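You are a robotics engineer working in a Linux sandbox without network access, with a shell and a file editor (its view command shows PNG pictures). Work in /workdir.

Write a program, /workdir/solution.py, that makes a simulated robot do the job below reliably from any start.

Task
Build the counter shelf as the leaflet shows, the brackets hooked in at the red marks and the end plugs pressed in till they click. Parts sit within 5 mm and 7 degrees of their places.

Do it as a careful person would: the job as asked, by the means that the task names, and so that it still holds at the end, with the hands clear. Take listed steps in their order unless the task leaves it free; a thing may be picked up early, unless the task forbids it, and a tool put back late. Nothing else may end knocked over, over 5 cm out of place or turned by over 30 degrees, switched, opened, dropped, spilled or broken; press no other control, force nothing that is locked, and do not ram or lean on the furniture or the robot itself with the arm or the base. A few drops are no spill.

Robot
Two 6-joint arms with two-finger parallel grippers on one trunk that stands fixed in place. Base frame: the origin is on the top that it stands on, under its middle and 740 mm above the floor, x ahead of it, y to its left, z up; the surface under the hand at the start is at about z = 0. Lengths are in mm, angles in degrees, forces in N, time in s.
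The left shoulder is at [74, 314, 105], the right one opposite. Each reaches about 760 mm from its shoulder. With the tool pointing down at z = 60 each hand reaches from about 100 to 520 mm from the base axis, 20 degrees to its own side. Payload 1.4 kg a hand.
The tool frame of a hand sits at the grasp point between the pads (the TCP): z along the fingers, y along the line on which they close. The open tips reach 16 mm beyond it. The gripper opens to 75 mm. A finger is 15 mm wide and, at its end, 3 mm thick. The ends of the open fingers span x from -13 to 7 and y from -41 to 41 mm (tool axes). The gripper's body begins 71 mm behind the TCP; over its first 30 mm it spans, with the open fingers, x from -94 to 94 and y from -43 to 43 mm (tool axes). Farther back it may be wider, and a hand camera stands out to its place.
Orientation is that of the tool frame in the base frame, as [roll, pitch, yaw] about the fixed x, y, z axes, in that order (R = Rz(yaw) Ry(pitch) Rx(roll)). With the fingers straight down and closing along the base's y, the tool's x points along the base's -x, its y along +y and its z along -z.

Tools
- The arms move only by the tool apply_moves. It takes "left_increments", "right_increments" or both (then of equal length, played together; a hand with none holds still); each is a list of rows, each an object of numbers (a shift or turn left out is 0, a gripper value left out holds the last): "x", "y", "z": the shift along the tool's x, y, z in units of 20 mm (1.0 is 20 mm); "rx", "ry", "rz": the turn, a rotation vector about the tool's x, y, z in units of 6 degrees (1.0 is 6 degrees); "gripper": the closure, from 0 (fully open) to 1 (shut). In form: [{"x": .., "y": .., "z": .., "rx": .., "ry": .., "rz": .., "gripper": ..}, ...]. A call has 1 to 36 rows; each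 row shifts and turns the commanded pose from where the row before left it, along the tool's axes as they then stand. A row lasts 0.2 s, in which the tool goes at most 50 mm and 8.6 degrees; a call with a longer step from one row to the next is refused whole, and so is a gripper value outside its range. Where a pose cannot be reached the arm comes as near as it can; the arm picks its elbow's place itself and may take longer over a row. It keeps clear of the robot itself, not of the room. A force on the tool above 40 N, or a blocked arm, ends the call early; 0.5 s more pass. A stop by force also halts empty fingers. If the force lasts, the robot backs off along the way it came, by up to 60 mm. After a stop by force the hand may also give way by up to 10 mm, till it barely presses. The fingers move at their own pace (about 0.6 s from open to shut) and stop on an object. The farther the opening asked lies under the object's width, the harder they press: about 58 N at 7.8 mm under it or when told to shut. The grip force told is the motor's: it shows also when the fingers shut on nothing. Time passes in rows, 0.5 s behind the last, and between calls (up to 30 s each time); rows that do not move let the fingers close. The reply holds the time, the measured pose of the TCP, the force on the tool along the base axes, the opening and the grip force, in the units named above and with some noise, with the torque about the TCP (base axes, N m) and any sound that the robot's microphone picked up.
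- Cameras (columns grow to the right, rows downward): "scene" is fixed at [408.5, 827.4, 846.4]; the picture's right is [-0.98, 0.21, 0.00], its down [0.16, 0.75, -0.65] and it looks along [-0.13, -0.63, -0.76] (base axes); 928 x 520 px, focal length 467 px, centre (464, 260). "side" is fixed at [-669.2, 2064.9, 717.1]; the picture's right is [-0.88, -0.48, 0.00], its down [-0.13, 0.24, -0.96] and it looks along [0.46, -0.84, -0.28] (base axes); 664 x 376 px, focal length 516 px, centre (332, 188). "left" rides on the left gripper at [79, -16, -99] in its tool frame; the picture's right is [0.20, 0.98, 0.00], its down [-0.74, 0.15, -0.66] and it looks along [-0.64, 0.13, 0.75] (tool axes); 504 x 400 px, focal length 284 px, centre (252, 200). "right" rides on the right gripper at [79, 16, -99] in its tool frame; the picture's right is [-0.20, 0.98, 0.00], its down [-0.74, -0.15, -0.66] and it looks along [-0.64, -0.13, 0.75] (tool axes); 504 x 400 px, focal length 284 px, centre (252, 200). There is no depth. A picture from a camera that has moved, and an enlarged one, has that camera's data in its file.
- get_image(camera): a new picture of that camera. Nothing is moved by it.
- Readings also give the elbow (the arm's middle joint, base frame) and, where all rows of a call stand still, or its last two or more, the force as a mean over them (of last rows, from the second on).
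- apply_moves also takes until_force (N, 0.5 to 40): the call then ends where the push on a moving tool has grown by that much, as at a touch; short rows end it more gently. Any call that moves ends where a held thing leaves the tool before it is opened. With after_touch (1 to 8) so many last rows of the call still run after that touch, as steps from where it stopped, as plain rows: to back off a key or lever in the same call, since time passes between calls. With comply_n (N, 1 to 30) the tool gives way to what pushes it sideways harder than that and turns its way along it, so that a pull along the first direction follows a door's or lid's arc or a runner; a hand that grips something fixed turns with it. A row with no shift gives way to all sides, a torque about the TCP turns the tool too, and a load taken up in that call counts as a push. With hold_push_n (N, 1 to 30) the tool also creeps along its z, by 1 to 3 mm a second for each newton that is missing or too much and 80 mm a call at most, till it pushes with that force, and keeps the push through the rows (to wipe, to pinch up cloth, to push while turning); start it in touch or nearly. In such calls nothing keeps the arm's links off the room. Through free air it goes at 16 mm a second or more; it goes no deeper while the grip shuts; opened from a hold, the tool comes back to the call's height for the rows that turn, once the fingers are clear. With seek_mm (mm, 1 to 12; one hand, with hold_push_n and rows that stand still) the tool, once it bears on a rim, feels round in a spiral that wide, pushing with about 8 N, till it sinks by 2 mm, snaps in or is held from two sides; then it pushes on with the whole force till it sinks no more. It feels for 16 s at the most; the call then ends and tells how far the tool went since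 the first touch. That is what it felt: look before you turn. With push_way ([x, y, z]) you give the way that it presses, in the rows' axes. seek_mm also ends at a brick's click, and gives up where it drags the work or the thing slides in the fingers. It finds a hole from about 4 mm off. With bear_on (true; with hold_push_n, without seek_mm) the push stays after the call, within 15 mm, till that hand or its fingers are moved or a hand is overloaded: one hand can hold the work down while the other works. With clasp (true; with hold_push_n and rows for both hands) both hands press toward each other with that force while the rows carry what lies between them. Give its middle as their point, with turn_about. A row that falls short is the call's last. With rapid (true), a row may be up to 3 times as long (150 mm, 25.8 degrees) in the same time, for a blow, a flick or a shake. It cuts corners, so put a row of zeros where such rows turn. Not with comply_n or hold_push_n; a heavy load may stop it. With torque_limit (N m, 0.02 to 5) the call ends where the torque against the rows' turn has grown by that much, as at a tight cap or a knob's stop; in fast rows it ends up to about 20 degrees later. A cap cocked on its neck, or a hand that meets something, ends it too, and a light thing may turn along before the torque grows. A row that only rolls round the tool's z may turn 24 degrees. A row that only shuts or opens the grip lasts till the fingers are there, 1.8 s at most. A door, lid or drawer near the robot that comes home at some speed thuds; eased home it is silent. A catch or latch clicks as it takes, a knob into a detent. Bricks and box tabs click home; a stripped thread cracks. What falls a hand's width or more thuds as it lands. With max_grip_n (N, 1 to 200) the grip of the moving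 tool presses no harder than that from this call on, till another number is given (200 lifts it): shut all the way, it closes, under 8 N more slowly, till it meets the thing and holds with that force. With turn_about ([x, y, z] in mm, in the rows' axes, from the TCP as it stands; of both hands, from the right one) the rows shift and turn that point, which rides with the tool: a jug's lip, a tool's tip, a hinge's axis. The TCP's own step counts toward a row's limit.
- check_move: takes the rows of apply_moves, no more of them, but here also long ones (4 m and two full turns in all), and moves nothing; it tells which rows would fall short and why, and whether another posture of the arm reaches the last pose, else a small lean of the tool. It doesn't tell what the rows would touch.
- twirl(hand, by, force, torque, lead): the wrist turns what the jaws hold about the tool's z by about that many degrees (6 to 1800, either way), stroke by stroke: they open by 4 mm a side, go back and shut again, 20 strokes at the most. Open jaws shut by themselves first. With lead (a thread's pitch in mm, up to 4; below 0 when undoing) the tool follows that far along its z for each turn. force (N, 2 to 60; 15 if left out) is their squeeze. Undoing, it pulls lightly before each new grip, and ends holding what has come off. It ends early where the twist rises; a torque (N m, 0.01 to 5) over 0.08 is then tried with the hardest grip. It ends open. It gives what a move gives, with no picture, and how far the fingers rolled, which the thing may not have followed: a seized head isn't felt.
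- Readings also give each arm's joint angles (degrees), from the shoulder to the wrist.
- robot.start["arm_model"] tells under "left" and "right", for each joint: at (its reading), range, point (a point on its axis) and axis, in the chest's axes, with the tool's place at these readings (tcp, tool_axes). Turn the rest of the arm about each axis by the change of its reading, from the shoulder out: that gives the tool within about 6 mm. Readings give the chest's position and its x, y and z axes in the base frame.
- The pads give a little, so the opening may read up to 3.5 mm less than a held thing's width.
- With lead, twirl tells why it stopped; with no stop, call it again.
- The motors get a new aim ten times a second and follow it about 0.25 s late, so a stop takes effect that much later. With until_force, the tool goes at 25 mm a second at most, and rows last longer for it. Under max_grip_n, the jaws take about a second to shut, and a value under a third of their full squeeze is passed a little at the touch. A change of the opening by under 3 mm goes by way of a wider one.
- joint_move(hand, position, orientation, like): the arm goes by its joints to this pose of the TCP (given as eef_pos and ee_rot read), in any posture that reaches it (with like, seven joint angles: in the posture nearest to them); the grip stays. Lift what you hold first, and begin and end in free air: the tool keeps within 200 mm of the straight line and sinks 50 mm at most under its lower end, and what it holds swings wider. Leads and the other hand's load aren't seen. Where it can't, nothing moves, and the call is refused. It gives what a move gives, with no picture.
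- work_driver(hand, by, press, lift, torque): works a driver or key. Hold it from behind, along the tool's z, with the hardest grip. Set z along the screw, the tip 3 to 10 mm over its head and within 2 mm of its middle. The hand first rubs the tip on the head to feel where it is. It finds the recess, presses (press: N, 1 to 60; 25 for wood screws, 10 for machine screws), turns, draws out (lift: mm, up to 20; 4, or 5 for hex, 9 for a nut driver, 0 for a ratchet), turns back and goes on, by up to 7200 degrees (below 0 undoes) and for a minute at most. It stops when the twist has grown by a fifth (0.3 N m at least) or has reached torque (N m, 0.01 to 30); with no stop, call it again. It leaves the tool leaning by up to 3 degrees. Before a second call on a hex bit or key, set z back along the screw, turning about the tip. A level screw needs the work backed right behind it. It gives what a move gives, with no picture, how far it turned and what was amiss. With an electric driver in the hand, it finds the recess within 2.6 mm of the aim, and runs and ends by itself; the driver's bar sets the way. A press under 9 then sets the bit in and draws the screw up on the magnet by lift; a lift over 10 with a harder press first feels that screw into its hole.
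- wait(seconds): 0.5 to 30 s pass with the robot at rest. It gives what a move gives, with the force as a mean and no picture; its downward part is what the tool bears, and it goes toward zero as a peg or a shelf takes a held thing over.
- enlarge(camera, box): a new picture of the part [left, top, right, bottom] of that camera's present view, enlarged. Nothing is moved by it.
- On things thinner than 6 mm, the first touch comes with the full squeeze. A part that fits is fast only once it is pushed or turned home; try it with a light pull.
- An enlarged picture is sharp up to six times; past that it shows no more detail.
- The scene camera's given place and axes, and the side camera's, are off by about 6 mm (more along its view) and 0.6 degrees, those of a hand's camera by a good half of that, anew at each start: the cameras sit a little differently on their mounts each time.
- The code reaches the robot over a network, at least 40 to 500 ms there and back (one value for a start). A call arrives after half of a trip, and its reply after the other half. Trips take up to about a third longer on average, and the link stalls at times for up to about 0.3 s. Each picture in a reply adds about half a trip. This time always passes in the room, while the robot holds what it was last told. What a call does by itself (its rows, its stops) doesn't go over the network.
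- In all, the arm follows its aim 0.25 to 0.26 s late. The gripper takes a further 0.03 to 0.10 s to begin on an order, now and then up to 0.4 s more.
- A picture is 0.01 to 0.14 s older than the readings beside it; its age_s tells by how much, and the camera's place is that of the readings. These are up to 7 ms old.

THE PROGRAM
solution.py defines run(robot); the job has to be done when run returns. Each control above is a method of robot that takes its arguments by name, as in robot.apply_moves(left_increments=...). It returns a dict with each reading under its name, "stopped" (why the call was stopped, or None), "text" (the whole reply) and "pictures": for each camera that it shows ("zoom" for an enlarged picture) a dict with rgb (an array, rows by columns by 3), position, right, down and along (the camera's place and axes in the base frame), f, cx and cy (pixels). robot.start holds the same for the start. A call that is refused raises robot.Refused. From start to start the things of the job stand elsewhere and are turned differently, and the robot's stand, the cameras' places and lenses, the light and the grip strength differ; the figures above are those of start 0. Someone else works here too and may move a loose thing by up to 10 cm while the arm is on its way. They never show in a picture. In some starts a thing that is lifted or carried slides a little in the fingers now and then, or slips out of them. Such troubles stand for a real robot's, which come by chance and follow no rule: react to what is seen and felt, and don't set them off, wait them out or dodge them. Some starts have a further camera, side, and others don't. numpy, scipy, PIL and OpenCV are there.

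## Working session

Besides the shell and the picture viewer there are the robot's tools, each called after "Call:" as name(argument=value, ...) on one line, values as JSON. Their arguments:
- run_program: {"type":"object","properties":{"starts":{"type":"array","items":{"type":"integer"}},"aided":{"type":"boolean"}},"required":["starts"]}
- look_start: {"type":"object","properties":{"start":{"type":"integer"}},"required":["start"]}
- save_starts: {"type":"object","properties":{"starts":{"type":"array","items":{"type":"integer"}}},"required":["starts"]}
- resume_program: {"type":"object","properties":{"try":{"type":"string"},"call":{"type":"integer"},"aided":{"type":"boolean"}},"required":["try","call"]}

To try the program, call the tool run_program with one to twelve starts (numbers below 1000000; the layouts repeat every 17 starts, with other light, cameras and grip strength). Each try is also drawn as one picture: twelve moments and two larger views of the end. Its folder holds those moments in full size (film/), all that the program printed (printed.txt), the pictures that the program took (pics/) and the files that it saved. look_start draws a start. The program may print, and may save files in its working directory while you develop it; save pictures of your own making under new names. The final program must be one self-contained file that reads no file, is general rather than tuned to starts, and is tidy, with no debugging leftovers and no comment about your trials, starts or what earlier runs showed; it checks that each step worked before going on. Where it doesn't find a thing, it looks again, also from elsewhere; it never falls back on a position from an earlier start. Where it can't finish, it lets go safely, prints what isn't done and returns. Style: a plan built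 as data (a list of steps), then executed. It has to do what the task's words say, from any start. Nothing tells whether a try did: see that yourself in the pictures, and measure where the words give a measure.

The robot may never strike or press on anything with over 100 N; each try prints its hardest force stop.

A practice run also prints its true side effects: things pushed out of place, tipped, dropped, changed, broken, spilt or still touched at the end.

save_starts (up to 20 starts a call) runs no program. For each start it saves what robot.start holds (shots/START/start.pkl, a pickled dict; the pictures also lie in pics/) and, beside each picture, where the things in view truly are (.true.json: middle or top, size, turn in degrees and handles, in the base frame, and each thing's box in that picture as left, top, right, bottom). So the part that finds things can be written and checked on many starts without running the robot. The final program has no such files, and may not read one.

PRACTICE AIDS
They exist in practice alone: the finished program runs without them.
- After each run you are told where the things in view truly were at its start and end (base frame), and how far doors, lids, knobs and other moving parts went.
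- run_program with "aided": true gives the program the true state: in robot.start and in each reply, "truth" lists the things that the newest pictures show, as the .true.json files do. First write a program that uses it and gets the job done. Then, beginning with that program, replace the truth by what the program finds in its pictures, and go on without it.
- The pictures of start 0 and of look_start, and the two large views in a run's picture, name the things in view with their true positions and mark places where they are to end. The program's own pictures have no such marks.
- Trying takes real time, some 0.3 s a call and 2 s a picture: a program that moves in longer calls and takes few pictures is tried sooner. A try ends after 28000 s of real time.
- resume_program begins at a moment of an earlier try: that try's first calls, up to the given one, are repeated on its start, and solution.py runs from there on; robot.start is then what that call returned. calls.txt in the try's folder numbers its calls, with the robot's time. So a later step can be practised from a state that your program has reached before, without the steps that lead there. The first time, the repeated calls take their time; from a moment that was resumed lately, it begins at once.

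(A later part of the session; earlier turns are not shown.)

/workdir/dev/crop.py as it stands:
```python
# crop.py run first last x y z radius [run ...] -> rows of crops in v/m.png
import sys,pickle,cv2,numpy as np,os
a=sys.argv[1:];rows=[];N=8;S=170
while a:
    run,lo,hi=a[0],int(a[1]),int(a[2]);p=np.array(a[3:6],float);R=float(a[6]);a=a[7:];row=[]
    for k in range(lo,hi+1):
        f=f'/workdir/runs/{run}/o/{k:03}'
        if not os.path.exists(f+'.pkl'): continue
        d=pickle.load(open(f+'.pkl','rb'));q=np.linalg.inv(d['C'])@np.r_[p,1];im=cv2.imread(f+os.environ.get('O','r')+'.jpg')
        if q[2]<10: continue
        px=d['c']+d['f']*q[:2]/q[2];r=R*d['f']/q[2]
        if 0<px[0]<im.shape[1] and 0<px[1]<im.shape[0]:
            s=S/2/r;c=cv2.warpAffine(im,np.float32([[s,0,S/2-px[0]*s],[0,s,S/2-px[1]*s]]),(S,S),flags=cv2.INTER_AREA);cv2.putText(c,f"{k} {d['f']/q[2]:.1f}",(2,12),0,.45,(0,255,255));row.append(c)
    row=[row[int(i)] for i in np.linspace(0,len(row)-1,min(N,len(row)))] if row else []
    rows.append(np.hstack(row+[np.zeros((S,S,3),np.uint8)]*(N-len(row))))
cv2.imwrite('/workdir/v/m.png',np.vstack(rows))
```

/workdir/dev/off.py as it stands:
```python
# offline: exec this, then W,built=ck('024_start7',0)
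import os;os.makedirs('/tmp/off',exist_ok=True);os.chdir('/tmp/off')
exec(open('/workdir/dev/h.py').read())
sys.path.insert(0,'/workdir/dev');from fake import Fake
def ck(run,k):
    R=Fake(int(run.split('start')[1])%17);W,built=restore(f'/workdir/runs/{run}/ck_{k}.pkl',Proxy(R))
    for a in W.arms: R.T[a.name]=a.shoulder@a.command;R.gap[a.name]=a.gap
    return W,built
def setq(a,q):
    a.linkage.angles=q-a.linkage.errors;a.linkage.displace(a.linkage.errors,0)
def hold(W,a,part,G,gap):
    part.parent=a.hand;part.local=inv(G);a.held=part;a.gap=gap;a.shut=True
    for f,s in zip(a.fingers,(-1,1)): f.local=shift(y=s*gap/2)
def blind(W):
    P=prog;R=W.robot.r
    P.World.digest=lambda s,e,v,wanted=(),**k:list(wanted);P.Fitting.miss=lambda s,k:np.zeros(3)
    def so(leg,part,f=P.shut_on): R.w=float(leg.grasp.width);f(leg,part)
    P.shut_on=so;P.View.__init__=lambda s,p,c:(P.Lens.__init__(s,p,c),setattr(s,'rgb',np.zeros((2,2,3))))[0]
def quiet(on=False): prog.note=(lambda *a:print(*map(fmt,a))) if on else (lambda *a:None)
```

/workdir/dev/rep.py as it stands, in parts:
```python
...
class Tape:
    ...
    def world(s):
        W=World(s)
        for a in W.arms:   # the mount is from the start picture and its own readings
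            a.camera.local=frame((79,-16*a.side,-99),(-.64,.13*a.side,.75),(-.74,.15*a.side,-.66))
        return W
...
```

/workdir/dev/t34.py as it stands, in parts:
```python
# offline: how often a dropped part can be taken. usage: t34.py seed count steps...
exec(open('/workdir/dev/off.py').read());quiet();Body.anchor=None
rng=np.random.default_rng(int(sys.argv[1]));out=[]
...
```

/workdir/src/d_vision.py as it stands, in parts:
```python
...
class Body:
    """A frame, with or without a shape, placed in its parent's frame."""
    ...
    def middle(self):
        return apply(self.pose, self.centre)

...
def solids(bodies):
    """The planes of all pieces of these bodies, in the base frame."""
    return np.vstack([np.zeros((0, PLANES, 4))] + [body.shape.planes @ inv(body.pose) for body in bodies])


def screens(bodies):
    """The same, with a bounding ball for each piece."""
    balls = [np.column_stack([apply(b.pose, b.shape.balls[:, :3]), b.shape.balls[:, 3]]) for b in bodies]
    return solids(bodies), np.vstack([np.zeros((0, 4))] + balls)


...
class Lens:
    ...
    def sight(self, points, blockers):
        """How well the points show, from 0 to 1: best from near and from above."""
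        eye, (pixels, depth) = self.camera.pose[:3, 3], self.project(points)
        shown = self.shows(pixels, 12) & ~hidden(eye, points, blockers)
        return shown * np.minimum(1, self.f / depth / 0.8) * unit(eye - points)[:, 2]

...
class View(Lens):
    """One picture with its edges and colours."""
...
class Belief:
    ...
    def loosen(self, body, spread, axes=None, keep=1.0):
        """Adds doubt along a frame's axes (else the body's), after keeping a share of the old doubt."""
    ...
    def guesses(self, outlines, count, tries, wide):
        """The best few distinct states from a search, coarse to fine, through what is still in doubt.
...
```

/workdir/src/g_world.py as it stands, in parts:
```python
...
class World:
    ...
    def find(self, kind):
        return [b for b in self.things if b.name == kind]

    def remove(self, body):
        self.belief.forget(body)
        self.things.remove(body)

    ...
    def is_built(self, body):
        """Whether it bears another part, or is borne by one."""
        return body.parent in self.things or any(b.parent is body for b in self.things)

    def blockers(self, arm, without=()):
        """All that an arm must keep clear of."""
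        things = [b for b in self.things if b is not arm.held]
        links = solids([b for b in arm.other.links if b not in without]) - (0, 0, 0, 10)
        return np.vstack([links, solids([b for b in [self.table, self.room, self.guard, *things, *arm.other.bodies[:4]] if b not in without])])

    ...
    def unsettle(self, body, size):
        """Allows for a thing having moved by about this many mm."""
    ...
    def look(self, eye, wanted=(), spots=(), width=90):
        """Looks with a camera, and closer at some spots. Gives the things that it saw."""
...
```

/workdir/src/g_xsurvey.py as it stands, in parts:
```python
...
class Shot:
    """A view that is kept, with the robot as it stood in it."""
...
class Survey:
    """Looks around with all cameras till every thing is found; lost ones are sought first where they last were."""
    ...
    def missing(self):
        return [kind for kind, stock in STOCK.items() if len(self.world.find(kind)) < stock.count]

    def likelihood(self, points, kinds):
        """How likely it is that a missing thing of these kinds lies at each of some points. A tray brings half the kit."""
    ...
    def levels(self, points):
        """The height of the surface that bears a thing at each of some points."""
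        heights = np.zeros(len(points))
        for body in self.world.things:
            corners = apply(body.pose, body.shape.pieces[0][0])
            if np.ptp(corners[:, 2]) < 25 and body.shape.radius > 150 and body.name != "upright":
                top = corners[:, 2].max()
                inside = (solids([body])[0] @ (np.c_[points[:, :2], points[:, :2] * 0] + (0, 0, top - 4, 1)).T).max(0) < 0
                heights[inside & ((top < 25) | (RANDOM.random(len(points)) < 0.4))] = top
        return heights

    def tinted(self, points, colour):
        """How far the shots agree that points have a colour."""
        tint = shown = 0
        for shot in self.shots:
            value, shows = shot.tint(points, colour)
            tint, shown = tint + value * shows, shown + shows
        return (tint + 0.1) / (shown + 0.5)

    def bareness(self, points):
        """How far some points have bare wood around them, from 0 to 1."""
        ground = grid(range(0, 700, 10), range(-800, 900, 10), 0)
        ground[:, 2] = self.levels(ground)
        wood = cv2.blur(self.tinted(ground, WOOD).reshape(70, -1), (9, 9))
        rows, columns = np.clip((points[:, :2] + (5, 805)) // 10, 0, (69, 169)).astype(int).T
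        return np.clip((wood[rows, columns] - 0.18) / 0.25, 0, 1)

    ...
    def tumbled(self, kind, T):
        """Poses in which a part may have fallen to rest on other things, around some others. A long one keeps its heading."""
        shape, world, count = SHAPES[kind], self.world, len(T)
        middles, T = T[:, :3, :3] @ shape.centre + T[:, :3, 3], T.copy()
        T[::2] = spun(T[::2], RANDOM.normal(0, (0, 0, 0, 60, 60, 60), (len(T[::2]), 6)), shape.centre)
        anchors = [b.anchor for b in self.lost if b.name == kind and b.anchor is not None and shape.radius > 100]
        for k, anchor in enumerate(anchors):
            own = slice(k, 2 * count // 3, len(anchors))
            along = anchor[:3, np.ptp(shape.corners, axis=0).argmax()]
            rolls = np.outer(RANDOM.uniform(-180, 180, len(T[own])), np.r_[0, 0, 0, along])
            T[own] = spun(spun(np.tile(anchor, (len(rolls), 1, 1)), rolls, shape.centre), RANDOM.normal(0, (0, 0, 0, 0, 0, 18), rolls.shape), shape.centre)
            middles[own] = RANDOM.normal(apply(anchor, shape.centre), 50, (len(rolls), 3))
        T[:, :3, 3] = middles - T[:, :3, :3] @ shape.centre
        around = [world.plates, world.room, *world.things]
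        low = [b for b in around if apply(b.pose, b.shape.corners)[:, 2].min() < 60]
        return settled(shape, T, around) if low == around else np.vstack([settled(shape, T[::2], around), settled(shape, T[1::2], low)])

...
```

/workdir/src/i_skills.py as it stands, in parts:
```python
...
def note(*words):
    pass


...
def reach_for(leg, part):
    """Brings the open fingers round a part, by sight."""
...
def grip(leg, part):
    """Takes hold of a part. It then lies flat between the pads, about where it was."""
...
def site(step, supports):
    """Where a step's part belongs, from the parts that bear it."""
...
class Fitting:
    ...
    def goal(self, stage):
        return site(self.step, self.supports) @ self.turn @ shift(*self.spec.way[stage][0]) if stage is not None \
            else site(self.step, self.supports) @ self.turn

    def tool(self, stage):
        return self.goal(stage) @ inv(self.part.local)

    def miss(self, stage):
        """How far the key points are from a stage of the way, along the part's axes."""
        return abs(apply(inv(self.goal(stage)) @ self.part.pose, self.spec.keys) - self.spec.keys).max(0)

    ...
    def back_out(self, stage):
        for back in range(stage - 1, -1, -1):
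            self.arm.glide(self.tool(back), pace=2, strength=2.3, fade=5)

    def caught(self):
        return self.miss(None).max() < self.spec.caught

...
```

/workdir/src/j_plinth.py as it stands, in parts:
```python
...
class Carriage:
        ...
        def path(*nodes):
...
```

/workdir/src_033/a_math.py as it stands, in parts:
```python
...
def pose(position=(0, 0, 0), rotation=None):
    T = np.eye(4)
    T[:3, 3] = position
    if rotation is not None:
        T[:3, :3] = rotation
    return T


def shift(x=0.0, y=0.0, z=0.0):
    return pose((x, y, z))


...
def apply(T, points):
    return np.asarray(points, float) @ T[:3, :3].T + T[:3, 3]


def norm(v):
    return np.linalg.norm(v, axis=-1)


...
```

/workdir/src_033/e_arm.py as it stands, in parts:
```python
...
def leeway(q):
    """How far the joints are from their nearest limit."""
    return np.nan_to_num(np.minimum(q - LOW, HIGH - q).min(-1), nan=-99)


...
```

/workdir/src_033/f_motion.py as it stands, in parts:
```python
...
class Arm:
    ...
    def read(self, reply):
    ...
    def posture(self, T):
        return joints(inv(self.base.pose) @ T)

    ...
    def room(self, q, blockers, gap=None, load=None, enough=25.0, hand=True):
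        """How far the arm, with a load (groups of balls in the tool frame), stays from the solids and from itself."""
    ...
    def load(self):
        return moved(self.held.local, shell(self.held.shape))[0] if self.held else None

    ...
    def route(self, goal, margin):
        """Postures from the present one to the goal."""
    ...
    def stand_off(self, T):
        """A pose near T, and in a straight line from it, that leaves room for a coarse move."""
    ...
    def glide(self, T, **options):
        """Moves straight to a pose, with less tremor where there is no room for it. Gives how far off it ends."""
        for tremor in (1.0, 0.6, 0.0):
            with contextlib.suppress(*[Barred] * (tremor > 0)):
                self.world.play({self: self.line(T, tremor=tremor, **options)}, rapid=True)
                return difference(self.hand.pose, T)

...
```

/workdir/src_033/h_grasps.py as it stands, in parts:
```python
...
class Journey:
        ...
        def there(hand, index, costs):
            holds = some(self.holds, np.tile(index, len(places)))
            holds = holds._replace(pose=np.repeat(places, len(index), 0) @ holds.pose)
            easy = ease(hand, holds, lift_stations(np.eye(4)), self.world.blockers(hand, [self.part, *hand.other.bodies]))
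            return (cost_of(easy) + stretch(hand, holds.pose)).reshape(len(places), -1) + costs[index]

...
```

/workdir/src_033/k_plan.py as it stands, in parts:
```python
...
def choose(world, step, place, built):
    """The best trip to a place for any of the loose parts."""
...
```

```bash
cd /workdir; sed -n '1008,1075p' runs/033_start125/log.txt | grep -v "mv " | cut -c1-140; sed -n '1064,1299p' runs/033_start125/log.txt | awk '/try bracket/ && $(NF-1)>0.42' | cut -c1-120 | head -20; sed -n '1064,1299p' runs/033_start125/log.txt | grep -o "pic[0-9]*" | sed -n '1p;$p'
```

```text
 1232 c808 leg left [-18.4 -44.8 -20.5] [0.9 -0.4 0.3] [-0.5 -0.8 0.2] 34.20 -0.62 18.00 0.00
 1240 c814   pic288 left 0.2s lef0.7 *bra0.9
 1240 c814 pre [-7.6 5.1 19.9 0.6 -0.2 -0.2]
 1245 c817   pic289 left 0.1s lef0.6 *bra0.9
 1245 c817 pre [0.5 -1.9 -1.5 -0.1 1.1 -0.4]
 1250 c819 at [-2.7 -2.9 -13.3 -0.9 1.5 0.3]
 1254 c821 at [-2.1 1.4 -2.1 0.2 -0.0 -0.0]
 1257 c823 at [-2.1 -0.6 -3.8 0.0 0.6 -0.2]
 1263 c828 low [-2.4 -0.7 -4.9 -0.2 0.9 -0.1] [1.3 0.9 2.5]
 1266 c831 gap 33.80 34.20
 1270 c833 lift [0.0 0.1 1.5 0.1 -0.6 0.5]
 1270 c834   pic290 left 0.2s lef0.6 *bra0.8
 1270 c834 slid [-0.1 -0.4 0.0 2.5 -1.0 1.1]
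 1270 c834 leg right [0.0 -101.6 -10.9] [0.0 0.9 -0.3] [0.0 -0.3 -0.9] 13.60 0.91 18.00 0.00
 1279 c839   pic291 left 0.3s upr0.8 upr0.8 boa0.7 bra0.8 *bra0.9
 1279 c839 slid [-0.5 0.3 -0.9 0.4 -2.6 -0.0]
 1282 c841 offer [-3.7 0.4 4.1 -0.5 -0.9 -0.1]
 1287 c844   pic292 right 0.2s *bra0.6 *bra0.6 *bra0.6
 1287 c844 pre [-2.3 -19.6 -13.5 0.6 1.4 -0.2]
 1292 c847   pic293 right 0.2s *bra0.5
 1292 c847 pre [-1.6 -2.3 2.6 1.1 1.1 0.4]
 1297 c849 at [2.7 1.2 1.3 0.3 -0.3 -0.1]
 1301 c851 at [-3.1 0.9 0.4 0.2 -0.1 0.4]
 1304 c853 at [-2.3 1.3 -0.4 0.1 -0.1 0.1]
 1305 c854 STOPPED apply_moves stopped in row 1 (left hand): the held thing left the tool; the commanded pose is now the measured one
 1305 c854 FAILED <prog.Body object at 0x7f9ccab3fdd0>
 1305 c854    why Lost ['bracket'] ['fit_part', 'fetch', 'take', 'hand_over', 'grip', 'shut_on', 'set_gap', 'call']
 1311 c858 back 34.00 [-1.6 -1.2 3.6 0.1 0.1 -0.2]
 1312 c859 SOUND heard: thud
 1316 c861 back 34.00 [0.6 -5.0 1.3 -0.2 0.2 -0.4]
 1330 c870   pic294 scene 0.3s *lef0.7 boa0.7 *rig0.6 upr0.6 boa0.8 rai0.6 bra0.6 bra0.7 plu0.7 plu0.8 MISS plinth
 1330 c871   pic295 left 0.0s  MISS left tray MISS right tray MISS plinth
 1330 c872   pic296 right 0.0s  MISS left tray MISS right tray MISS plinth
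 1330 c872 ===== upper right bracket 2
 1330 c873   pic297 scene 0.1s lef0.7 boa0.6 rig0.8 pli0.7 rai0.7 bra0.8 plu1.0
 1336 c876   pic298 left 1.0s upr0.7 boa0.8 rig0.6 boa0.7 pli0.8 rai0.9 bra0.8 bra0.8 plu0.6
 1336 c877   pic299 scene 0.2s lef0.7 upr0.6 boa0.7 rig0.5 pli0.7 rai0.9 bra0.9 bra0.8 bra0.8
 1341 c880   pic300 left 1.2s lef0.7 upr0.8 boa0.9 rig0.6 upr0.6 boa0.8 pli0.7 rai0.9 bra0.7 bra0.8 plu0.6
 1341 c880 try bracket [358.6 105.9 151.3] [0.4 0.9 0.0] 166.29 0.22 1
 1341 c880 try bracket [400.1 86.5 128.3] [0.1 0.0 1.0] -5.48 0.05 0
 1341 c880 try bracket [375.5 102.5 183.9] [-0.1 -0.9 0.4] 131.47 0.32 1
 1341 c880 try bracket [379.5 105.4 240.7] [0.3 -0.8 0.5] -33.27 0.41 1
 1341 c880 try bracket [411.7 118.2 181.3] [-0.1 -0.4 0.9] 177.87 0.25 1
 1341 c880 try bracket [371.7 100.5 120.7] [-0.3 -0.9 0.2] -37.14 0.47 2
 1368 c888 try bracket [410.3 73.6 42.5] [0.2 -0.3 -0.9] -93.00 0.45 1
pic297
pic319
```

```bash
cd /workdir; grep "^85[2-9] " runs/033_start125/text.txt | sed 's/|/\n/g' | grep -i "^85\|gap\|finger_force\|stopp\|heard" | tr '\n' ' ' | sed 's/ 85/\n85/g' | cut -c1-330; python3 dev/crop.py 033_start125 297 319 325 143 135 70
```

```text
852 check_move every row is in reach
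853 apply_moves clock: 1304.1   left_finger_gap: 33.6   left_finger_force: 59.5   right_finger_gap: 30.7   right_finger_force: 0.0 
854 apply_moves clock: 1305.3   left_finger_gap: 0.0   left_finger_force: 44.8   right_finger_gap: 12.8   right_finger_force: 59.1   stopped in row 1 (left hand): the held thing left the tool; the commanded pose is now the measured one
855 wait clock: 1306.4   left_finger_gap: 0.0   left_finger_force: 45.0   right_finger_gap: 12.8   right_finger_force: 59.1 
856 apply_moves clock: 1307.5   left_finger_gap: 18.1   left_finger_force: 0.1   right_finger_gap: 12.8   right_finger_force: 58.9 
857 check_move every row is in reach
858 apply_moves clock: 1311.0   left_finger_gap: 18.1   left_finger_force: 0.0   right_finger_gap: 12.8   right_finger_force: 58.7 
859 apply_moves clock: 1312.1   left_finger_gap: 18.1   left_finger_force: 0.0   right_finger_gap: 30.9   right_finger_force: 0.0   heard: thud 
```

View /workdir/v/m.png

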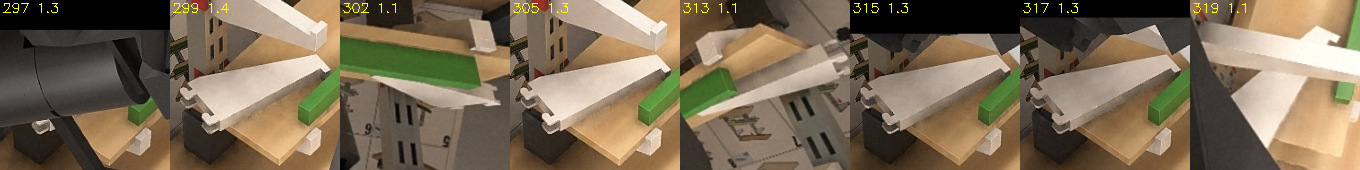

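```bash
cd /workdir; export OMP_NUM_THREADS=1; cat > /tmp/e.py <<'EOF'
import sys; sys.path.insert(0,'/workdir/dev'); from rp import rep
rep('i_sk','''    reach_for(leg, part)
    grip(leg, part)
    giver.held = None
    taker.world.play''','''    reach_for(leg, part)
    giver.held = None    # the taker's fingers may well pull it free
    try:
        grip(leg, part)
    except (Failed, Lost):
        giver.held = part
        raise
    taker.world.play''')
EOF
python3 /tmp/e.py
cat > dev/t36.py <<'EOF'
# offline survey from saved pictures: t36.py run ck first last kind x y z(true) ax ay az(anchor)
exec(open('/workdir/dev/off.py').read())
run,k,lo,hi,kind=sys.argv[1],int(sys.argv[2]),int(sys.argv[3]),int(sys.argv[4]),sys.argv[5];true,anchor=np.array(sys.argv[6:9],float),np.array(sys.argv[9:12],float)
W,built=ck(run,k);quiet()
b=[b for b in W.find(kind) if b not in built.values()][-1];W.remove(b);b.anchor=shift(*anchor);b.pose=b.anchor;W.lost=[b]
S=Survey(W);S.round=3
for n in range(lo,hi+1):
    f=f'/workdir/runs/{run}/o/{n:03}';d=pickle.load(open(f+'.pkl','rb'));cam=Body('c',None,d['C']);W.belief.loosen(cam,(.3,.05))
    v=View(dict(rgb=cv2.imread(f+'r.jpg')[:,:,::-1],f=d['f'],cx=d['c'][0]+.5,cy=d['c'][1]+.5),cam)
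    S.covered+=v.sight(S.points,screens(W.things));S.shots.append(Shot(v,[]))
shape=SHAPES[kind];mid=lambda T:T[:,:3,:3]@shape.centre+T[:,:3,3]
G=S.guesses(kind);d=norm(mid(G)-true);print('guesses',len(G),'near',(d<25).sum(),(d<10).sum(),'tint',S.tinted(true[None],GREY),'bare',S.bareness(true[None]))
quiet(True);S.find(kind);print(S.missing(),[b.middle for b in W.find(kind)])
EOF
grep -n "offer" runs/033_start125/log.txt | tail -1; grep "^853 " runs/033_start125/text.txt | grep -o "left_eef_pos: [^|]*"; python3 dev/t36.py 033_start125 8 297 306 bracket 325 143 135 300 100 300 2>&1 | cut -c1-130 | head -40
```

```text
1037: 1282 c841 offer [-3.7 0.4 4.1 -0.5 -0.9 -0.1]
left_eef_pos: [277.6, 89.7, 359.2] 
guesses 36000 near 0 0 tint [0.94] bare [1.]
try bracket [421.9 117.7 42.4] [0.1 0.1 1.0] -90.18 0.20 0
try bracket [401.7 118.6 169.8] [0.6 -0.8 0.2] 26.20 0.25 0
try bracket [361.6 110.4 180.2] [0.3 0.9 -0.4] 147.22 0.17 0
try bracket [408.3 165.4 57.5] [-0.3 -0.3 0.9] 68.57 0.18 0
try bracket [391.2 105.0 327.8] [0.9 0.5 0.2] -69.15 0.23 0
try bracket [423.1 71.0 38.2] [-0.1 0.2 1.0] 89.16 0.16 0
try bracket [358.2 118.8 281.4] [-0.3 0.0 1.0] 147.49 0.20 1
try bracket [365.3 121.3 311.0] [0.4 -0.3 0.9] 40.97 0.12 0
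try bracket [418.7 67.5 40.0] [-0.2 -0.1 -1.0] -97.18 0.27 1
try bracket [424.3 127.9 47.0] [-0.1 0.1 -1.0] -91.32 0.20 2
try bracket [316.2 383.6 37.2] [0.0 0.0 1.0] -1.49 -0.20 0
try bracket [469.8 383.1 34.7] [-0.0 -0.0 1.0] -0.04 -0.18 0
try bracket [315.7 -243.6 34.4] [0.0 -0.0 1.0] 0.21 -0.10 0
try bracket [470.4 -243.3 35.3] [0.0 -0.0 1.0] -1.64 -0.17 0
['bracket'] [array([316.13, 143.57, 225.61]), array([317.1 , 144.68,  97.98]), array([313.77, -96.5 ,  97.48])]
```

```bash
cd /workdir; export OMP_NUM_THREADS=1; cat > /tmp/e.py <<'EOF'
import sys; sys.path.insert(0,'/workdir/dev'); from rp import rep
rep('g_xs','''        self.covered, self.round = np.zeros(len(self.points)), 0
''','''        self.points[:, 2] += self.levels(self.points)
        self.covered, self.round = np.zeros(len(self.points)), 0
''','''            odds = self.likelihood(self.points, [kind]) * (self.covered > 0)
''','''            odds = self.likelihood(self.points, [kind]) * np.where(self.covered > 0, 1, 0.4 * bool(self.lost))
''','''                top = corners[:, 2].max()
                inside = (solids([body])[0] @ (np.c_[points[:, :2], points[:, :2] * 0] + (0, 0, top - 4, 1)).T).max(0) < 0
''','''                top, planes = np.sort(corners[:, 2])[4:].mean(), solids([body])[0]
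                inside = (planes[abs(planes[:, 2]) < 0.3] @ (np.c_[points[:, :2], points[:, :2] * 0] + (0, 0, top, 1)).T).max(0) < 0
''')
EOF
python3 /tmp/e.py;  python3 dev/t36.py 033_start125 8 297 306 bracket 325 143 135 280 100 340 2>&1 | cut -c1-130 | head -8; cat /tmp/t35_1.txt
```

```text
guesses 36000 near 0 0 tint [0.94] bare [1.]
try bracket [370.9 158.9 305.5] [-0.9 -0.4 0.2] 67.43 0.30 1
try bracket [367.6 98.5 138.2] [-0.2 0.9 0.5] 172.23 0.30 1
try bracket [391.9 158.1 307.7] [0.9 -0.4 0.3] 131.86 0.23 1
try bracket [423.2 55.1 35.1] [-0.1 0.3 0.9] 87.86 0.14 0
try bracket [350.6 97.9 189.2] [0.1 0.9 -0.5] 166.53 0.12 0
try bracket [359.9 147.7 322.3] [0.1 1.0 0.3] 58.30 0.29 0
try bracket [420.5 128.0 29.3] [0.1 0.3 0.9] -87.98 0.17 1
1 True [221, 73, 95] [236, -35, 179] [314, 37, -88]
5 True [254, 92, 78] [218, 80, 16] [315, 23, -91]
6 True [279, 37, 102] [218, 118, 171] [224, 71, -118] [311, 24, -90]
11 True [242, 2, 63] [217, -107, 25] [309, -1, -91]
13 True [228, -33, 112] [230, 109, 177] [309, 1, -88]
15 True [194, -23, 75] [183, -141, 3] [267, -1, -91]
15 True [186, -21, 75] [148, -153, 3] [262, -1, -91]
15 True [191, -22, 74] [183, -143, 2] [264, -1, -90]
10 True [230, -25, -96] [263, 0, -90]
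10 True [233, -18, -96] [268, -1, -90]
0 True [270, 176, -92] [309, 119, -91]
2 True [247, 65, -70] [322, 25, -90]
3 True [309, 12, -94] [311, 0, -90]
4 True [279, 197, -103] [322, 117, -90]
7 True [296, 72, -90] [313, 83, -90]
8 True [277, 83, -86] [310, 45, -91]
9 True [297, 146, -91] [316, 70, -91]
12 True [278, 103, -92] [320, 84, -91]
14 True [221, 24, -74] [314, 0, -91]
16 True [218, -31, -75] [311, 0, -90]
```

```bash
cd /workdir; export OMP_NUM_THREADS=1; sed -i 's/^G=S.guesses/if os.environ.get("D"): exec(os.environ["D"])\nG=S.guesses/' dev/t36.py; D='
print([(b.name,b.middle.round()) for b in W.things if b.name in ("board","plinth","rail")]);print(S.levels(np.tile(true,(12,1))),S.likelihood(true[None],[kind]))
for z in (130,133,135,138): print(z,S.tinted(true[None]*(1,1,0)+(0,0,z),GREY),[tuple(np.ravel(s.tint(true[None]*(1,1,0)+(0,0,z),GREY)).round(1).tolist()) for s in S.shots])
print(rests(kind)[1:] @ np.r_[shape.centre,1])' python3 dev/t36.py 033_start125 8 297 306 bracket 325 143 135 280 100 340 2>&1 | cut -c1-230 | head -16
```

```text
[('board', array([311.,  25., 120.])), ('board', array([ 383., -351.,   56.])), ('plinth', array([321.,  25.,  35.])), ('rail', array([ 469., -419.,    5.])), ('rail', array([273.,  25., 132.]))]
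[17.92 17.92 17.92 17.92 17.92 17.92 17.92 17.92 17.92 17.92 17.92 17.92] [2.36]
130 [0.68] [(1.0, 1.0), (1.0, 1.0), (1.0, 1.0), (1.0, 1.0), (1.0, 0.0), (0.0, 1.0), (0.0, 0.0), (0.0, 1.0), (1.0, 1.0), (0.0, 0.0)]
133 [0.79] [(1.0, 1.0), (1.0, 1.0), (1.0, 1.0), (1.0, 1.0), (1.0, 0.0), (0.8, 1.0), (0.0, 0.0), (0.0, 1.0), (1.0, 1.0), (0.0, 0.0)]
135 [0.82] [(1.0, 1.0), (1.0, 1.0), (1.0, 1.0), (1.0, 1.0), (1.0, 0.0), (1.0, 1.0), (0.0, 0.0), (0.0, 1.0), (1.0, 1.0), (0.0, 0.0)]
138 [0.95] [(1.0, 1.0), (1.0, 1.0), (1.0, 1.0), (1.0, 1.0), (1.0, 0.0), (1.0, 1.0), (0.0, 0.0), (1.0, 1.0), (1.0, 1.0), (0.0, 0.0)]
[[ 0.   -0.    6.8   1.  ]
 [ 0.   -0.   13.06  1.  ]
 [ 0.   -0.   23.86  1.  ]
 [ 0.   -0.    6.8   1.  ]]
guesses 36000 near 0 0 tint [0.94] bare [1.]
try bracket [356.3 125.2 323.7] [-0.9 -0.5 0.1] 68.93 0.35 1
try bracket [387.1 145.2 312.7] [0.9 0.3 -0.3] -39.45 0.44 2
try bracket [372.5 158.2 306.1] [-0.9 0.4 -0.1] -106.99 0.22 1
try bracket [358.3 120.2 321.3] [-0.9 0.4 0.0] -111.42 0.23 0
try bracket [374.9 171.6 300.0] [0.9 0.3 -0.3] -40.25 0.30 1
```

```bash
cd /workdir; export OMP_NUM_THREADS=1; cat > /tmp/e.py <<'EOF'
import sys; sys.path.insert(0,'/workdir/dev'); from rp import rep
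rep('g_xs','''        for body in self.world.things:
            corners = apply(body.pose, body.shape.pieces[0][0])
''','''        for body in sorted(self.world.things, key=lambda b: b.middle[2]):
            corners = apply(body.pose, body.shape.pieces[0][0])
''','''        around = [world.plates, world.room, *world.things]
''','''        around = [world.plates, world.room, *(b for b in world.things if b.name not in ("upright", "plug") or not world.is_built(b))]
''')
EOF
python3 /tmp/e.py;  python3 dev/t36.py 033_start125 8 297 306 bracket 325 143 135 280 100 340 2>&1 | cut -c1-130 | head -8; python3 dev/t36.py 033_start124 12 623 634 plug 418 -148 25 370 -100 300 2>&1 | cut -c1-130 | head -8
```

```text
guesses 36000 near 1210 125 tint [0.94] bare [1.]
try bracket [326.6 142.1 134.7] [1.0 0.0 -0.0] 73.98 0.63 4
try bracket [358.2 98.8 149.5] [-0.2 0.9 0.4] 163.03 0.26 0
try bracket [392.6 76.7 155.2] [0.0 -0.0 1.0] 176.49 0.20 0
try bracket [380.8 105.4 254.0] [1.0 0.0 0.0] -12.05 0.30 2
try bracket [341.4 95.0 156.1] [-0.0 -0.0 1.0] 172.22 0.12 1
try bracket [363.6 112.6 190.1] [-0.2 1.0 -0.1] 67.59 0.22 0
try bracket [352.4 142.6 156.3] [0.0 0.1 1.0] -102.79 0.17 0
guesses 46000 near 2590 69 tint [0.95] bare [0.35]
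try plug [369.5 -55.8 269.3] [0.1 -0.1 1.0] -56.48 0.41 0
try plug [369.3 -142.1 263.8] [0.5 0.2 0.9] 118.66 0.42 1
try plug [368.4 -140.4 255.9] [0.2 0.3 0.9] 117.60 0.15 0
try plug [493.2 -139.9 175.6] [0.0 0.3 1.0] 99.25 0.47 1
try plug [479.8 -141.1 149.7] [-0.4 -0.9 0.3] 175.37 0.24 0
try plug [368.5 -31.6 270.6] [-0.1 -0.1 1.0] 165.29 0.25 0
try plug [370.7 -11.9 264.7] [0.9 -0.0 0.4] -98.90 0.28 0
```

```bash
cd /workdir; export OMP_NUM_THREADS=1; cat > /tmp/e.py <<'EOF'
import sys; sys.path.insert(0,'/workdir/dev'); from rp import rep
rep('g_xs','''        around = [world.plates, world.room, *(b for b in world.things if b.name not in ("upright", "plug") or not world.is_built(b))]
''','''        around = [world.plates, *(b for b in world.things if b.name not in ("upright", "plug") or not world.is_built(b))]
        around = around + [world.room] if shape.radius > 100 else [b for b in around if b.name != "leaflet"]
''')
EOF
python3 /tmp/e.py; for s in 119 120 121 122 132; do echo "--- $s"; grep -B3 "why" runs/033_start$s/log.txt | grep -v "mv \|^--\|FAILED <" | cut -c1-150;  grep "SURVEY\|END" runs/033_start$s/log.txt; done
```

```text
--- 119
  840 c573 rub [8.9 -4.4 13.5 -1.7 -3.5 -0.5] [0.5 -0.5 0.2]
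  843 c575    why Lost ['bracket'] ['fit_part', 'fetch']
 1136 c816   pic335 right 0.3s rig0.7 MISS rail
 1136 c816    why Lost ['rail'] ['fit_part', 'fetch', 'take', 'pick', 'reach_for']
  137 c47 SURVEY rounds 6 missing [] cpu 85.36
  886 c601 SURVEY rounds 4 missing [] cpu 32.34
 1173 c844 SURVEY rounds 4 missing [] cpu 13.18
 1573 c1171 END cpu 269.20 MB 370
--- 120
  901 c605 STOPPED apply_moves stopped in row 16 (right hand): the held thing left the tool; the commanded pose is now the measured one
  901 c605    why Lost ['rail'] ['fit_part', 'fetch', 'take', 'pick', 'glide', 'play', 'play', 'send', 'call']
 1193 c826 stage 1 [4.6 6.7 1.7] [-1.1 0.3 -0.1]
 1196 c828 FAILED the upper left bracket doesn't go in
 1196 c828    why Failed [''] ['fit_part', 'run']
 1335 c949 FAILED the upper left bracket doesn't go in
 1335 c949    why Failed [''] ['fit_part', 'run']
 1701 c1226   pic489 right 0.8s lef0.6 upr0.4 upr0.8 boa0.8 bra0.8 MISS rail
 1701 c1226    why Lost ['rail'] ['fit_part', 'fetch', 'take', 'hand_over', 'reach_for']
 1810 c1327   pic537 right 0.4s rig0.7 pli0.8 MISS plug
 1810 c1327    why Lost ['plug'] ['fit_part', 'fetch', 'take', 'pick', 'reach_for']
  112 c48 SURVEY rounds 5 missing [] cpu 84.58
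  929 c624 SURVEY rounds 2 missing [] cpu 5.01
 1826 c1341 SURVEY rounds 2 missing [] cpu 8.49
 2128 c1584 END cpu 306.60 MB 425
--- 121
 1226 c793 back 34.00 [-4.4 -2.6 -1.3 -0.9 0.8 0.2]
 1226 c793    why Lost ['rail'] ['fit_part', 'fetch', 'take', 'pick', 'grip', 'shut_on']
  129 c47 SURVEY rounds 5 missing [] cpu 63.38
 1242 c807 SURVEY rounds 2 missing [] cpu 4.63
 1656 c1137 END cpu 194.15 MB 357
--- 122
 1270 c887   pic342 right 0.4s rig0.6 upr0.5 boa0.9 lef0.6 pli0.7 rai0.9 bra0.4 MISS plug
 1270 c887    why Lost ['plug'] ['fit_part', 'fetch', 'take', 'pick', 'reach_for']
  113 c50 SURVEY rounds 5 missing [] cpu 64.10
 1296 c902 SURVEY rounds 2 missing [] cpu 7.64
 1384 c964 END cpu 176.33 MB 359
--- 132
  473 c226 [384.0 -288.8 28.4] 0.73 0.55 ['right']
  473 c226 leg right [0.0 -5.9 101.0] [0.0 1.0 -0.2] [0.0 -0.2 -1.0] 26.20 0.81 18.00 0.00
  475 c227 FAILED no free way for the right arm
  475 c227    why Failed [''] ['fit_part', 'fetch', 'take', 'pick', 'reach_for', 'approach', 'go', 'route']
  479 c231 [384.1 -288.9 28.3] 2.02 0.96 ['right']
  479 c231 leg right [0.0 -6.0 120.0] [0.0 1.0 0.0] [0.0 0.0 -1.0] 26.20 0.91 18.00 0.00
  479 c231 FAILED no free way for the right arm
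  479 c231    why Failed [''] ['fit_part', 'fetch', 'take', 'pick', 'reach_for', 'approach', 'go', 'route']
 1148 c721 leg right [-79.6 -27.9 4.6] [0.8 0.6 0.0] [-0.6 0.8 0.0] 9.20 0.62 18.00 0.00
 1152 c724 FAILED no free way for the right arm
 1152 c724    why Failed [''] ['fit_part', 'fetch', 'take', 'pick', 'reach_for', 'approach', 'go', 'route']
 1429 c902   pic340 right 0.3s rig0.7 MISS plug
 1429 c902    why Lost ['plug'] ['fit_part', 'fetch', 'take', 'pick', 'reach_for']
   95 c40 SURVEY rounds 4 missing [] cpu 37.45
 1455 c917 SURVEY rounds 2 missing [] cpu 8.09
 1741 c1092 END cpu 187.61 MB 326
```

```bash
cd /workdir; awk '/===== upper left bracket 0/{p=1} /===== upper right bracket 0/{p=0} p' runs/033_start120/log.txt | grep -v "mv \|pic" | cut -c1-130 | head -70; awk '/===== upper left bracket 0/{p=1} /===== upper right bracket 0/{p=0} p' runs/033_start124/log.txt | grep -v "mv \|pic" | cut -c1-130 | tail -38
```

```text
 1009 c688 ===== upper left bracket 0
 1009 c688 [578.6 444.5 7.3] 4.28 1.99 ['left', 'right', 'left']
 1009 c688 [467.5 -244.8 34.9] 3.24 0.08 ['right', 'left', 'right']
 1009 c688 leg right [0.0 -59.9 -8.4] [0.0 0.6 -0.8] [0.0 -0.8 -0.6] 13.60 0.97 18.00 0.00
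 1021 c694 pre [-3.1 -4.4 30.5 -0.2 -0.0 -0.2]
 1026 c697 pre [-1.5 -3.5 -2.7 0.1 0.5 -0.1]
 1031 c699 at [-0.8 -0.1 -0.4 0.1 -0.0 0.0]
 1032 c700 gap 12.60 13.60
 1036 c702 lift [0.7 0.2 0.1 0.0 0.4 0.1]
 1036 c703 slid [0.0 -0.0 1.2 1.8 0.0 0.0]
 1036 c703 leg left [0.0 -0.4 -10.9] [0.0 -0.9 -0.3] [0.0 0.3 -0.9] 13.60 0.92 18.00 0.00
 1042 c706 slid [-0.0 0.2 -0.2 1.0 -0.0 -0.1]
 1045 c708 offer [-1.6 2.2 2.1 0.5 -0.1 0.1]
 1051 c712 pre [2.7 14.4 18.2 0.3 0.0 -0.2]
 1056 c715 pre [-0.2 1.4 -0.4 -0.7 0.3 -0.7]
 1061 c717 at [-1.4 0.3 0.8 -0.1 -0.1 -0.2]
 1062 c718 gap 12.90 13.60
 1067 c723 back 34.00 [-0.4 -2.2 -1.9 -0.6 -0.1 0.0]
 1067 c724 slid [-0.1 -1.9 0.8 -0.1 0.1 0.1]
 1074 c728 leg right [0.0 -81.6 -3.9] [0.0 0.9 -0.3] [0.0 0.3 0.9] 13.60 0.93 18.00 0.00
 1078 c731 slid [-0.0 0.6 -0.1 -0.7 -0.1 -0.1]
 1080 c733 offer [1.0 -0.9 0.6 0.1 0.3 0.0]
 1085 c736 pre [-0.2 -40.7 -1.3 -0.9 -0.1 1.7]
 1091 c739 pre [0.2 0.6 -2.0 -0.2 0.0 0.0]
 1096 c741 at [0.3 1.5 -0.2 -0.2 0.3 -0.0]
 1097 c742 gap 12.90 13.60
 1103 c747 back 34.00 [-1.1 0.3 -1.6 -0.0 0.3 -0.3]
 1103 c748 slid [0.1 -0.5 -0.7 -0.4 -0.1 -0.0]
 1122 c756 slid [0.0 0.0 0.1 -0.0 0.1 -0.1]
 1122 c758 first [2.8 18.1 4.8] doubt [0.2 0.7 0.4]
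 1127 c762 miss [1.4 2.6 2.2] doubt [0.1 0.7 0.4]
 1131 c766 miss [0.4 0.7 1.3] doubt [0.1 0.6 0.4]
 1136 c770 stage 1 [3.4 6.4 6.2] [-1.1 1.1 -1.5]
 1140 c774 first [2.0 4.8 1.6] doubt [0.2 0.8 0.4]
 1140 c774 watcher False
 1145 c780 miss [1.2 0.8 1.4] doubt [0.1 0.6 0.4]
 1148 c784 miss [1.1 0.5 2.6] doubt [0.1 0.6 0.4]
 1152 c786 miss [1.3 0.1 2.2] doubt [0.5 0.8 1.1]
 1156 c790 miss [0.1 0.3 0.8] doubt [0.1 0.6 0.4]
 1162 c794 stage 1 [4.5 6.7 6.1] [-1.7 0.4 -1.2]
 1165 c798 first [1.0 2.2 0.5] doubt [0.2 0.8 0.4]
 1165 c798 watcher False
 1170 c804 miss [0.6 0.3 4.6] doubt [0.2 0.6 0.4]
 1174 c808 miss [0.5 0.4 0.9] doubt [0.1 0.6 0.4]
 1179 c812 stage 1 [4.3 6.9 0.7] [-1.3 -0.3 -1.3]
 1183 c816 first [0.1 1.4 3.4] doubt [0.2 0.8 0.4]
 1183 c816 watcher False
 1188 c822 miss [0.6 0.2 0.4] doubt [0.1 0.6 0.4]
 1193 c826 stage 1 [4.6 6.7 1.7] [-1.1 0.3 -0.1]
 1196 c828 FAILED the upper left bracket doesn't go in
 1196 c828    why Failed [''] ['fit_part', 'run']
 1198 c832 ===== upper left bracket 1
 1198 c832 [299.4 139.6 241.3] 1.66 0.00 ['right']
 1198 c832 leg right [-0.0 -83.2 -4.9] [0.0 0.9 -0.3] [-0.0 0.3 0.9] 13.40 1.00 18.00 0.00
 1204 c837 slid [-0.0 0.1 -0.2 0.1 0.0 -0.1]
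 1204 c839 first [0.2 19.7 0.1] doubt [0.2 0.8 0.4]
 1209 c843 miss [0.4 1.9 2.5] doubt [0.2 0.7 0.4]
 1213 c847 miss [0.8 0.5 4.4] doubt [0.1 0.6 0.4]
 1217 c849 miss [0.9 0.1 0.4] doubt [0.5 0.8 1.1]
 1221 c853 miss [1.0 0.5 0.5] doubt [0.1 0.6 0.4]
 1226 c855 miss [0.2 0.9 0.4] doubt [0.5 0.8 1.1]
 1231 c859 stage 1 [0.3 0.9 3.0] [-0.4 0.3 -1.5]
 1235 c863 stage 2 [0.1 0.6 4.4] [-0.6 0.6 3.2]
 1242 c869 first [0.3 1.5 1.4] doubt [0.1 0.8 0.4]
 1242 c869 watcher False
 1247 c875 miss [1.2 1.1 2.3] doubt [0.1 0.6 0.4]
 1250 c879 miss [0.6 0.8 0.9] doubt [0.1 0.6 0.4]
 1256 c883 stage 1 [1.0 1.4 0.8] [-0.8 0.3 -0.5]
 1260 c887 stage 2 [0.5 0.9 4.8] [0.6 -1.0 2.1]
 1267 c893 first [1.8 1.2 2.8] doubt [0.1 0.8 0.4]
 1088 c803 miss [1.4 0.1 0.6] doubt [0.3 0.4 0.3]
 1093 c805 miss [1.3 0.1 0.0] doubt [0.5 0.7 1.1]
 1098 c810 miss [1.0 0.1 4.6] doubt [0.3 0.4 0.3]
 1103 c812 miss [1.8 0.8 2.9] doubt [0.6 0.7 1.1]
 1108 c817 re-found bracket 3 0.00 0.81
 1108 c817 stage 1 [2.2 5.6 2.8] [-1.7 -2.4 0.3]
 1111 c822 first [0.3 0.7 1.4] doubt [0.3 0.4 0.3]
 1111 c822 watcher False
 1116 c830 miss [1.1 0.2 1.4] doubt [0.3 0.4 0.3]
 1120 c835 miss [0.4 0.2 2.1] doubt [0.3 0.3 0.3]
 1124 c837 miss [0.9 1.2 2.0] doubt [0.6 0.7 1.1]
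 1128 c842 miss [0.2 0.2 2.3] doubt [0.3 0.4 0.3]
 1134 c847 re-found bracket 3 0.57 0.81
 1134 c847 stage 1 [3.1 7.2 3.5] [-2.0 1.6 0.2]
 1137 c852 first [0.5 2.6 1.6] doubt [0.3 0.4 0.3]
 1137 c852 watcher False
 1142 c860 miss [2.6 0.6 1.2] doubt [0.3 0.4 0.3]
 1146 c865 miss [1.0 1.9 2.1] doubt [0.3 0.4 0.3]
 1150 c867 miss [1.5 0.6 3.6] doubt [0.6 0.7 1.1]
 1155 c872 miss [1.4 1.7 3.4] doubt [0.3 0.4 0.3]
 1160 c874 miss [0.6 1.5 0.9] doubt [0.6 0.7 1.1]
 1164 c879 re-found bracket 3 0.00 0.80
 1164 c879 stage 1 [1.7 5.3 2.3] [-1.3 -0.8 -0.2]
 1168 c881 FAILED the upper left bracket doesn't go in
 1168 c881    why Failed [''] ['fit_part', 'run']
 1169 c885 ===== upper left bracket 1
 1169 c885 [308.2 140.9 239.7] 1.68 0.00 ['right']
 1169 c885 leg right [-0.2 -88.1 -14.1] [0.0 0.9 -0.4] [-0.0 0.4 0.9] 13.10 1.00 18.00 0.00
 1175 c890 slid [0.2 -0.1 1.2 1.1 0.0 -0.1]
 1175 c893 first [0.8 15.5 2.3] doubt [0.3 0.4 0.3]
 1175 c893 watcher False
 1181 c901 miss [0.9 4.6 2.3] doubt [0.3 0.4 0.3]
 1185 c906 miss [0.1 0.6 0.5] doubt [0.3 0.3 0.3]
 1190 c911 stage 1 [0.9 0.8 0.3] [0.2 -1.0 -0.7]
 1195 c916 stage 2 [0.9 0.2 0.1] [-0.4 -0.9 3.2]
 1202 c921 back 34.00 [-4.0 2.4 -3.7 -0.9 -0.1 0.4]
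 1202 c924 final [0.6 0.9 0.3] [1.0 0.6 -0.1 -0.2 0.8 -0.2] True
 1217 c929 CHECKPOINT 8 cpu 206.86
```

```bash
cd /workdir; export OMP_NUM_THREADS=1; cat > /tmp/e.py <<'EOF'
import sys; sys.path.insert(0,'/workdir/dev'); from rp import rep
rep('i_sk','''        for stage, (_, push, near) in list(enumerate(self.spec.way))[-1 if self.caught() else 1:]:
            with contextlib.suppress(Failed):
                self.arm.glide(self.tool(stage), push=self.goal(None)[:3, :3] @ push, pace=2, strength=2.3, fade=7)
            self.world.unsettle(self.part, 1)
            self.look()
            note("stage", stage, self.miss(stage), self.arm.force)
            if self.miss(stage).max() > near and not self.world.clicked and not self.caught():
                self.back_out(stage)
                return False
        return True
''','''        last = len(self.spec.way) - 1
        for stage in range(last if self.caught() else 1, last + 1):
            if not (self.advance(stage, 1) or (stage == last and self.advance(stage, 2))):
                self.back_out(stage)
                return False
        return True
''','''    def push_in(self):
''','''    def advance(self, stage, effort):
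        """Moves on to a stage, and gives whether the part got there."""
        _, push, near = self.spec.way[stage]
        with contextlib.suppress(Failed):
            self.arm.glide(self.tool(stage), push=self.goal(None)[:3, :3] @ np.multiply(push, (1, 1, effort)), pace=2, strength=2.3, fade=7)
        self.world.unsettle(self.part, 1)
        self.look()
        note("stage", stage, effort, self.miss(stage), self.arm.force)
        return self.miss(stage).max() < near or self.world.clicked or self.caught()

    def push_in(self):
''','''        return site(self.step, self.supports) @ self.turn @ shift(*self.spec.way[stage][0]) if stage is not None \\
            else site(self.step, self.supports) @ self.turn
''','''        """The part's pose at a stage of the way, or in its place (None)."""
        return site(self.step, self.supports) @ self.turn @ shift(*() if stage is None else self.spec.way[stage][0])
''')
rep('k_pl','''            if all(b in built.values() for b in world.find(step.kind)):
                raise''','''            if all(b in built.values() for b in world.find(step.kind)):
                world.setbacks += 3
                raise''','world.setbacks == SETBACKS','world.setbacks >= SETBACKS')
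EOF
python3 /tmp/e.py; grep -n "def shift" -A4 src/a_math.py; sed -n '/===== right upright 0/,+22p' runs/033_start132/log.txt | cut -c1-150
cat > /tmp/t4.py <<'EOF'
exec(open('/workdir/dev/off.py').read());quiet()
W,built=ck('033_start132',2);st=PLAN[2];arm=W.arms[1]
for k in range(4):
    trip=choose(W,st,site(st,[built['plinth']]),built);leg=trip.legs[0];arm.gap=44
    T=trip.part.pose@leg.entry@shift(z=-34);g=arm.posture(arm.stand_off(T));t=time.process_time()
    print(arm.q.round(),g.round(),arm.room([arm.q,g],W.blockers(arm)),arm.leeway(g))
    try: print(len(arm.route(g,22)),time.process_time()-t)
    except Failed: print('fail',time.process_time()-t)
print(W.arms[0].q.round())
EOF
python3 /tmp/t4.py
```

```text
37:def shift(x=0.0, y=0.0, z=0.0):
38-    return pose((x, y, z))
39-
40-
41:def shifts(vectors):
42-    T = np.tile(np.eye(4), (np.size(vectors) // 3, 1, 1))
43-    T[:, :3, 3] = np.reshape(vectors, (-1, 3))
44-    return T
45-
  473 c226 ===== right upright 0
  473 c226 [384.0 -288.8 28.4] 0.73 0.55 ['right']
  473 c226 leg right [0.0 -5.9 101.0] [0.0 1.0 -0.2] [0.0 -0.2 -1.0] 26.20 0.81 18.00 0.00
  475 c227 FAILED no free way for the right arm
  475 c227    why Failed [''] ['fit_part', 'fetch', 'take', 'pick', 'reach_for', 'approach', 'go', 'route']
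  479 c229   pic48 scene 0.3s *lef0.6 upr0.6 boa0.8 *rig0.7 upr0.5 boa0.8 *pli0.6 rai0.7 rai0.7 bra0.7 bra0.9 bra0.7 bra0.5 plu0.7 plu0.8
  479 c230   pic49 left 0.0s  MISS left tray MISS right tray MISS plinth
  479 c231   pic50 right 0.0s  MISS left tray MISS right tray MISS plinth
  479 c231 ===== right upright 1
  479 c231 [384.1 -288.9 28.3] 2.02 0.96 ['right']
  479 c231 leg right [0.0 -6.0 120.0] [0.0 1.0 0.0] [0.0 0.0 -1.0] 26.20 0.91 18.00 0.00
  479 c231 FAILED no free way for the right arm
  479 c231    why Failed [''] ['fit_part', 'fetch', 'take', 'pick', 'reach_for', 'approach', 'go', 'route']
  484 c233   pic51 scene 0.3s *lef0.6 upr0.6 boa0.8 *rig0.7 upr0.5 boa0.9 *pli0.6 rai0.7 rai0.7 bra0.7 bra0.9 bra0.7 bra0.5 plu0.8 plu0.8
  484 c234   pic52 left 0.0s  MISS left tray MISS right tray MISS plinth
  484 c235   pic53 right 0.0s  MISS left tray MISS right tray MISS plinth
  484 c235 ===== right upright 2
  484 c235 [384.1 -288.9 28.2] 2.72 0.85 ['right', 'left']
  484 c235 leg right [0.0 -5.2 137.0] [0.0 0.9 0.5] [0.0 0.5 -0.9] 26.20 0.98 18.00 0.00
  493 c237     mv r 28 lag [-0.6 -1.0 -1.0 -0.9 1.2 0.7] F [0.1 -0.5 0.9]
  493 c238   pic54 right 0.3s rig0.7 *upr0.8 boa0.9 pli0.6 bra0.7 bra0.8
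  493 c238 pre [-2.2 11.2 18.5 -0.0 -0.4 0.1]
  498 c240     mv r 17 lag [0.1 0.3 -0.4 1.0 0.1 -0.1] F [0.8 0.0 0.2]
[-33. -36.  92.  57.   5.  -3.] [ 4. 24. 90. 77.  0.  4.] [20.89 21.75] 8.425245485347205
fail 2.76057928
[-33. -36.  92.  57.   5.  -3.] [ 4. 24. 90. 77.  0.  4.] [20.89 21.75] 8.425245485347205
fail 2.665704699
[-33. -36.  92.  57.   5.  -3.] [ 4. 24. 90. 77.  0.  4.] [20.89 21.75] 8.425245485347205
fail 2.8400786349999994
[-33. -36.  92.  57.   5.  -3.] [ 4. 24. 90. 77.  0.  4.] [20.89 21.75] 8.425245485347205
fail 2.787769955
[ 29. -35.  91.  59.   1.  -0.]
```

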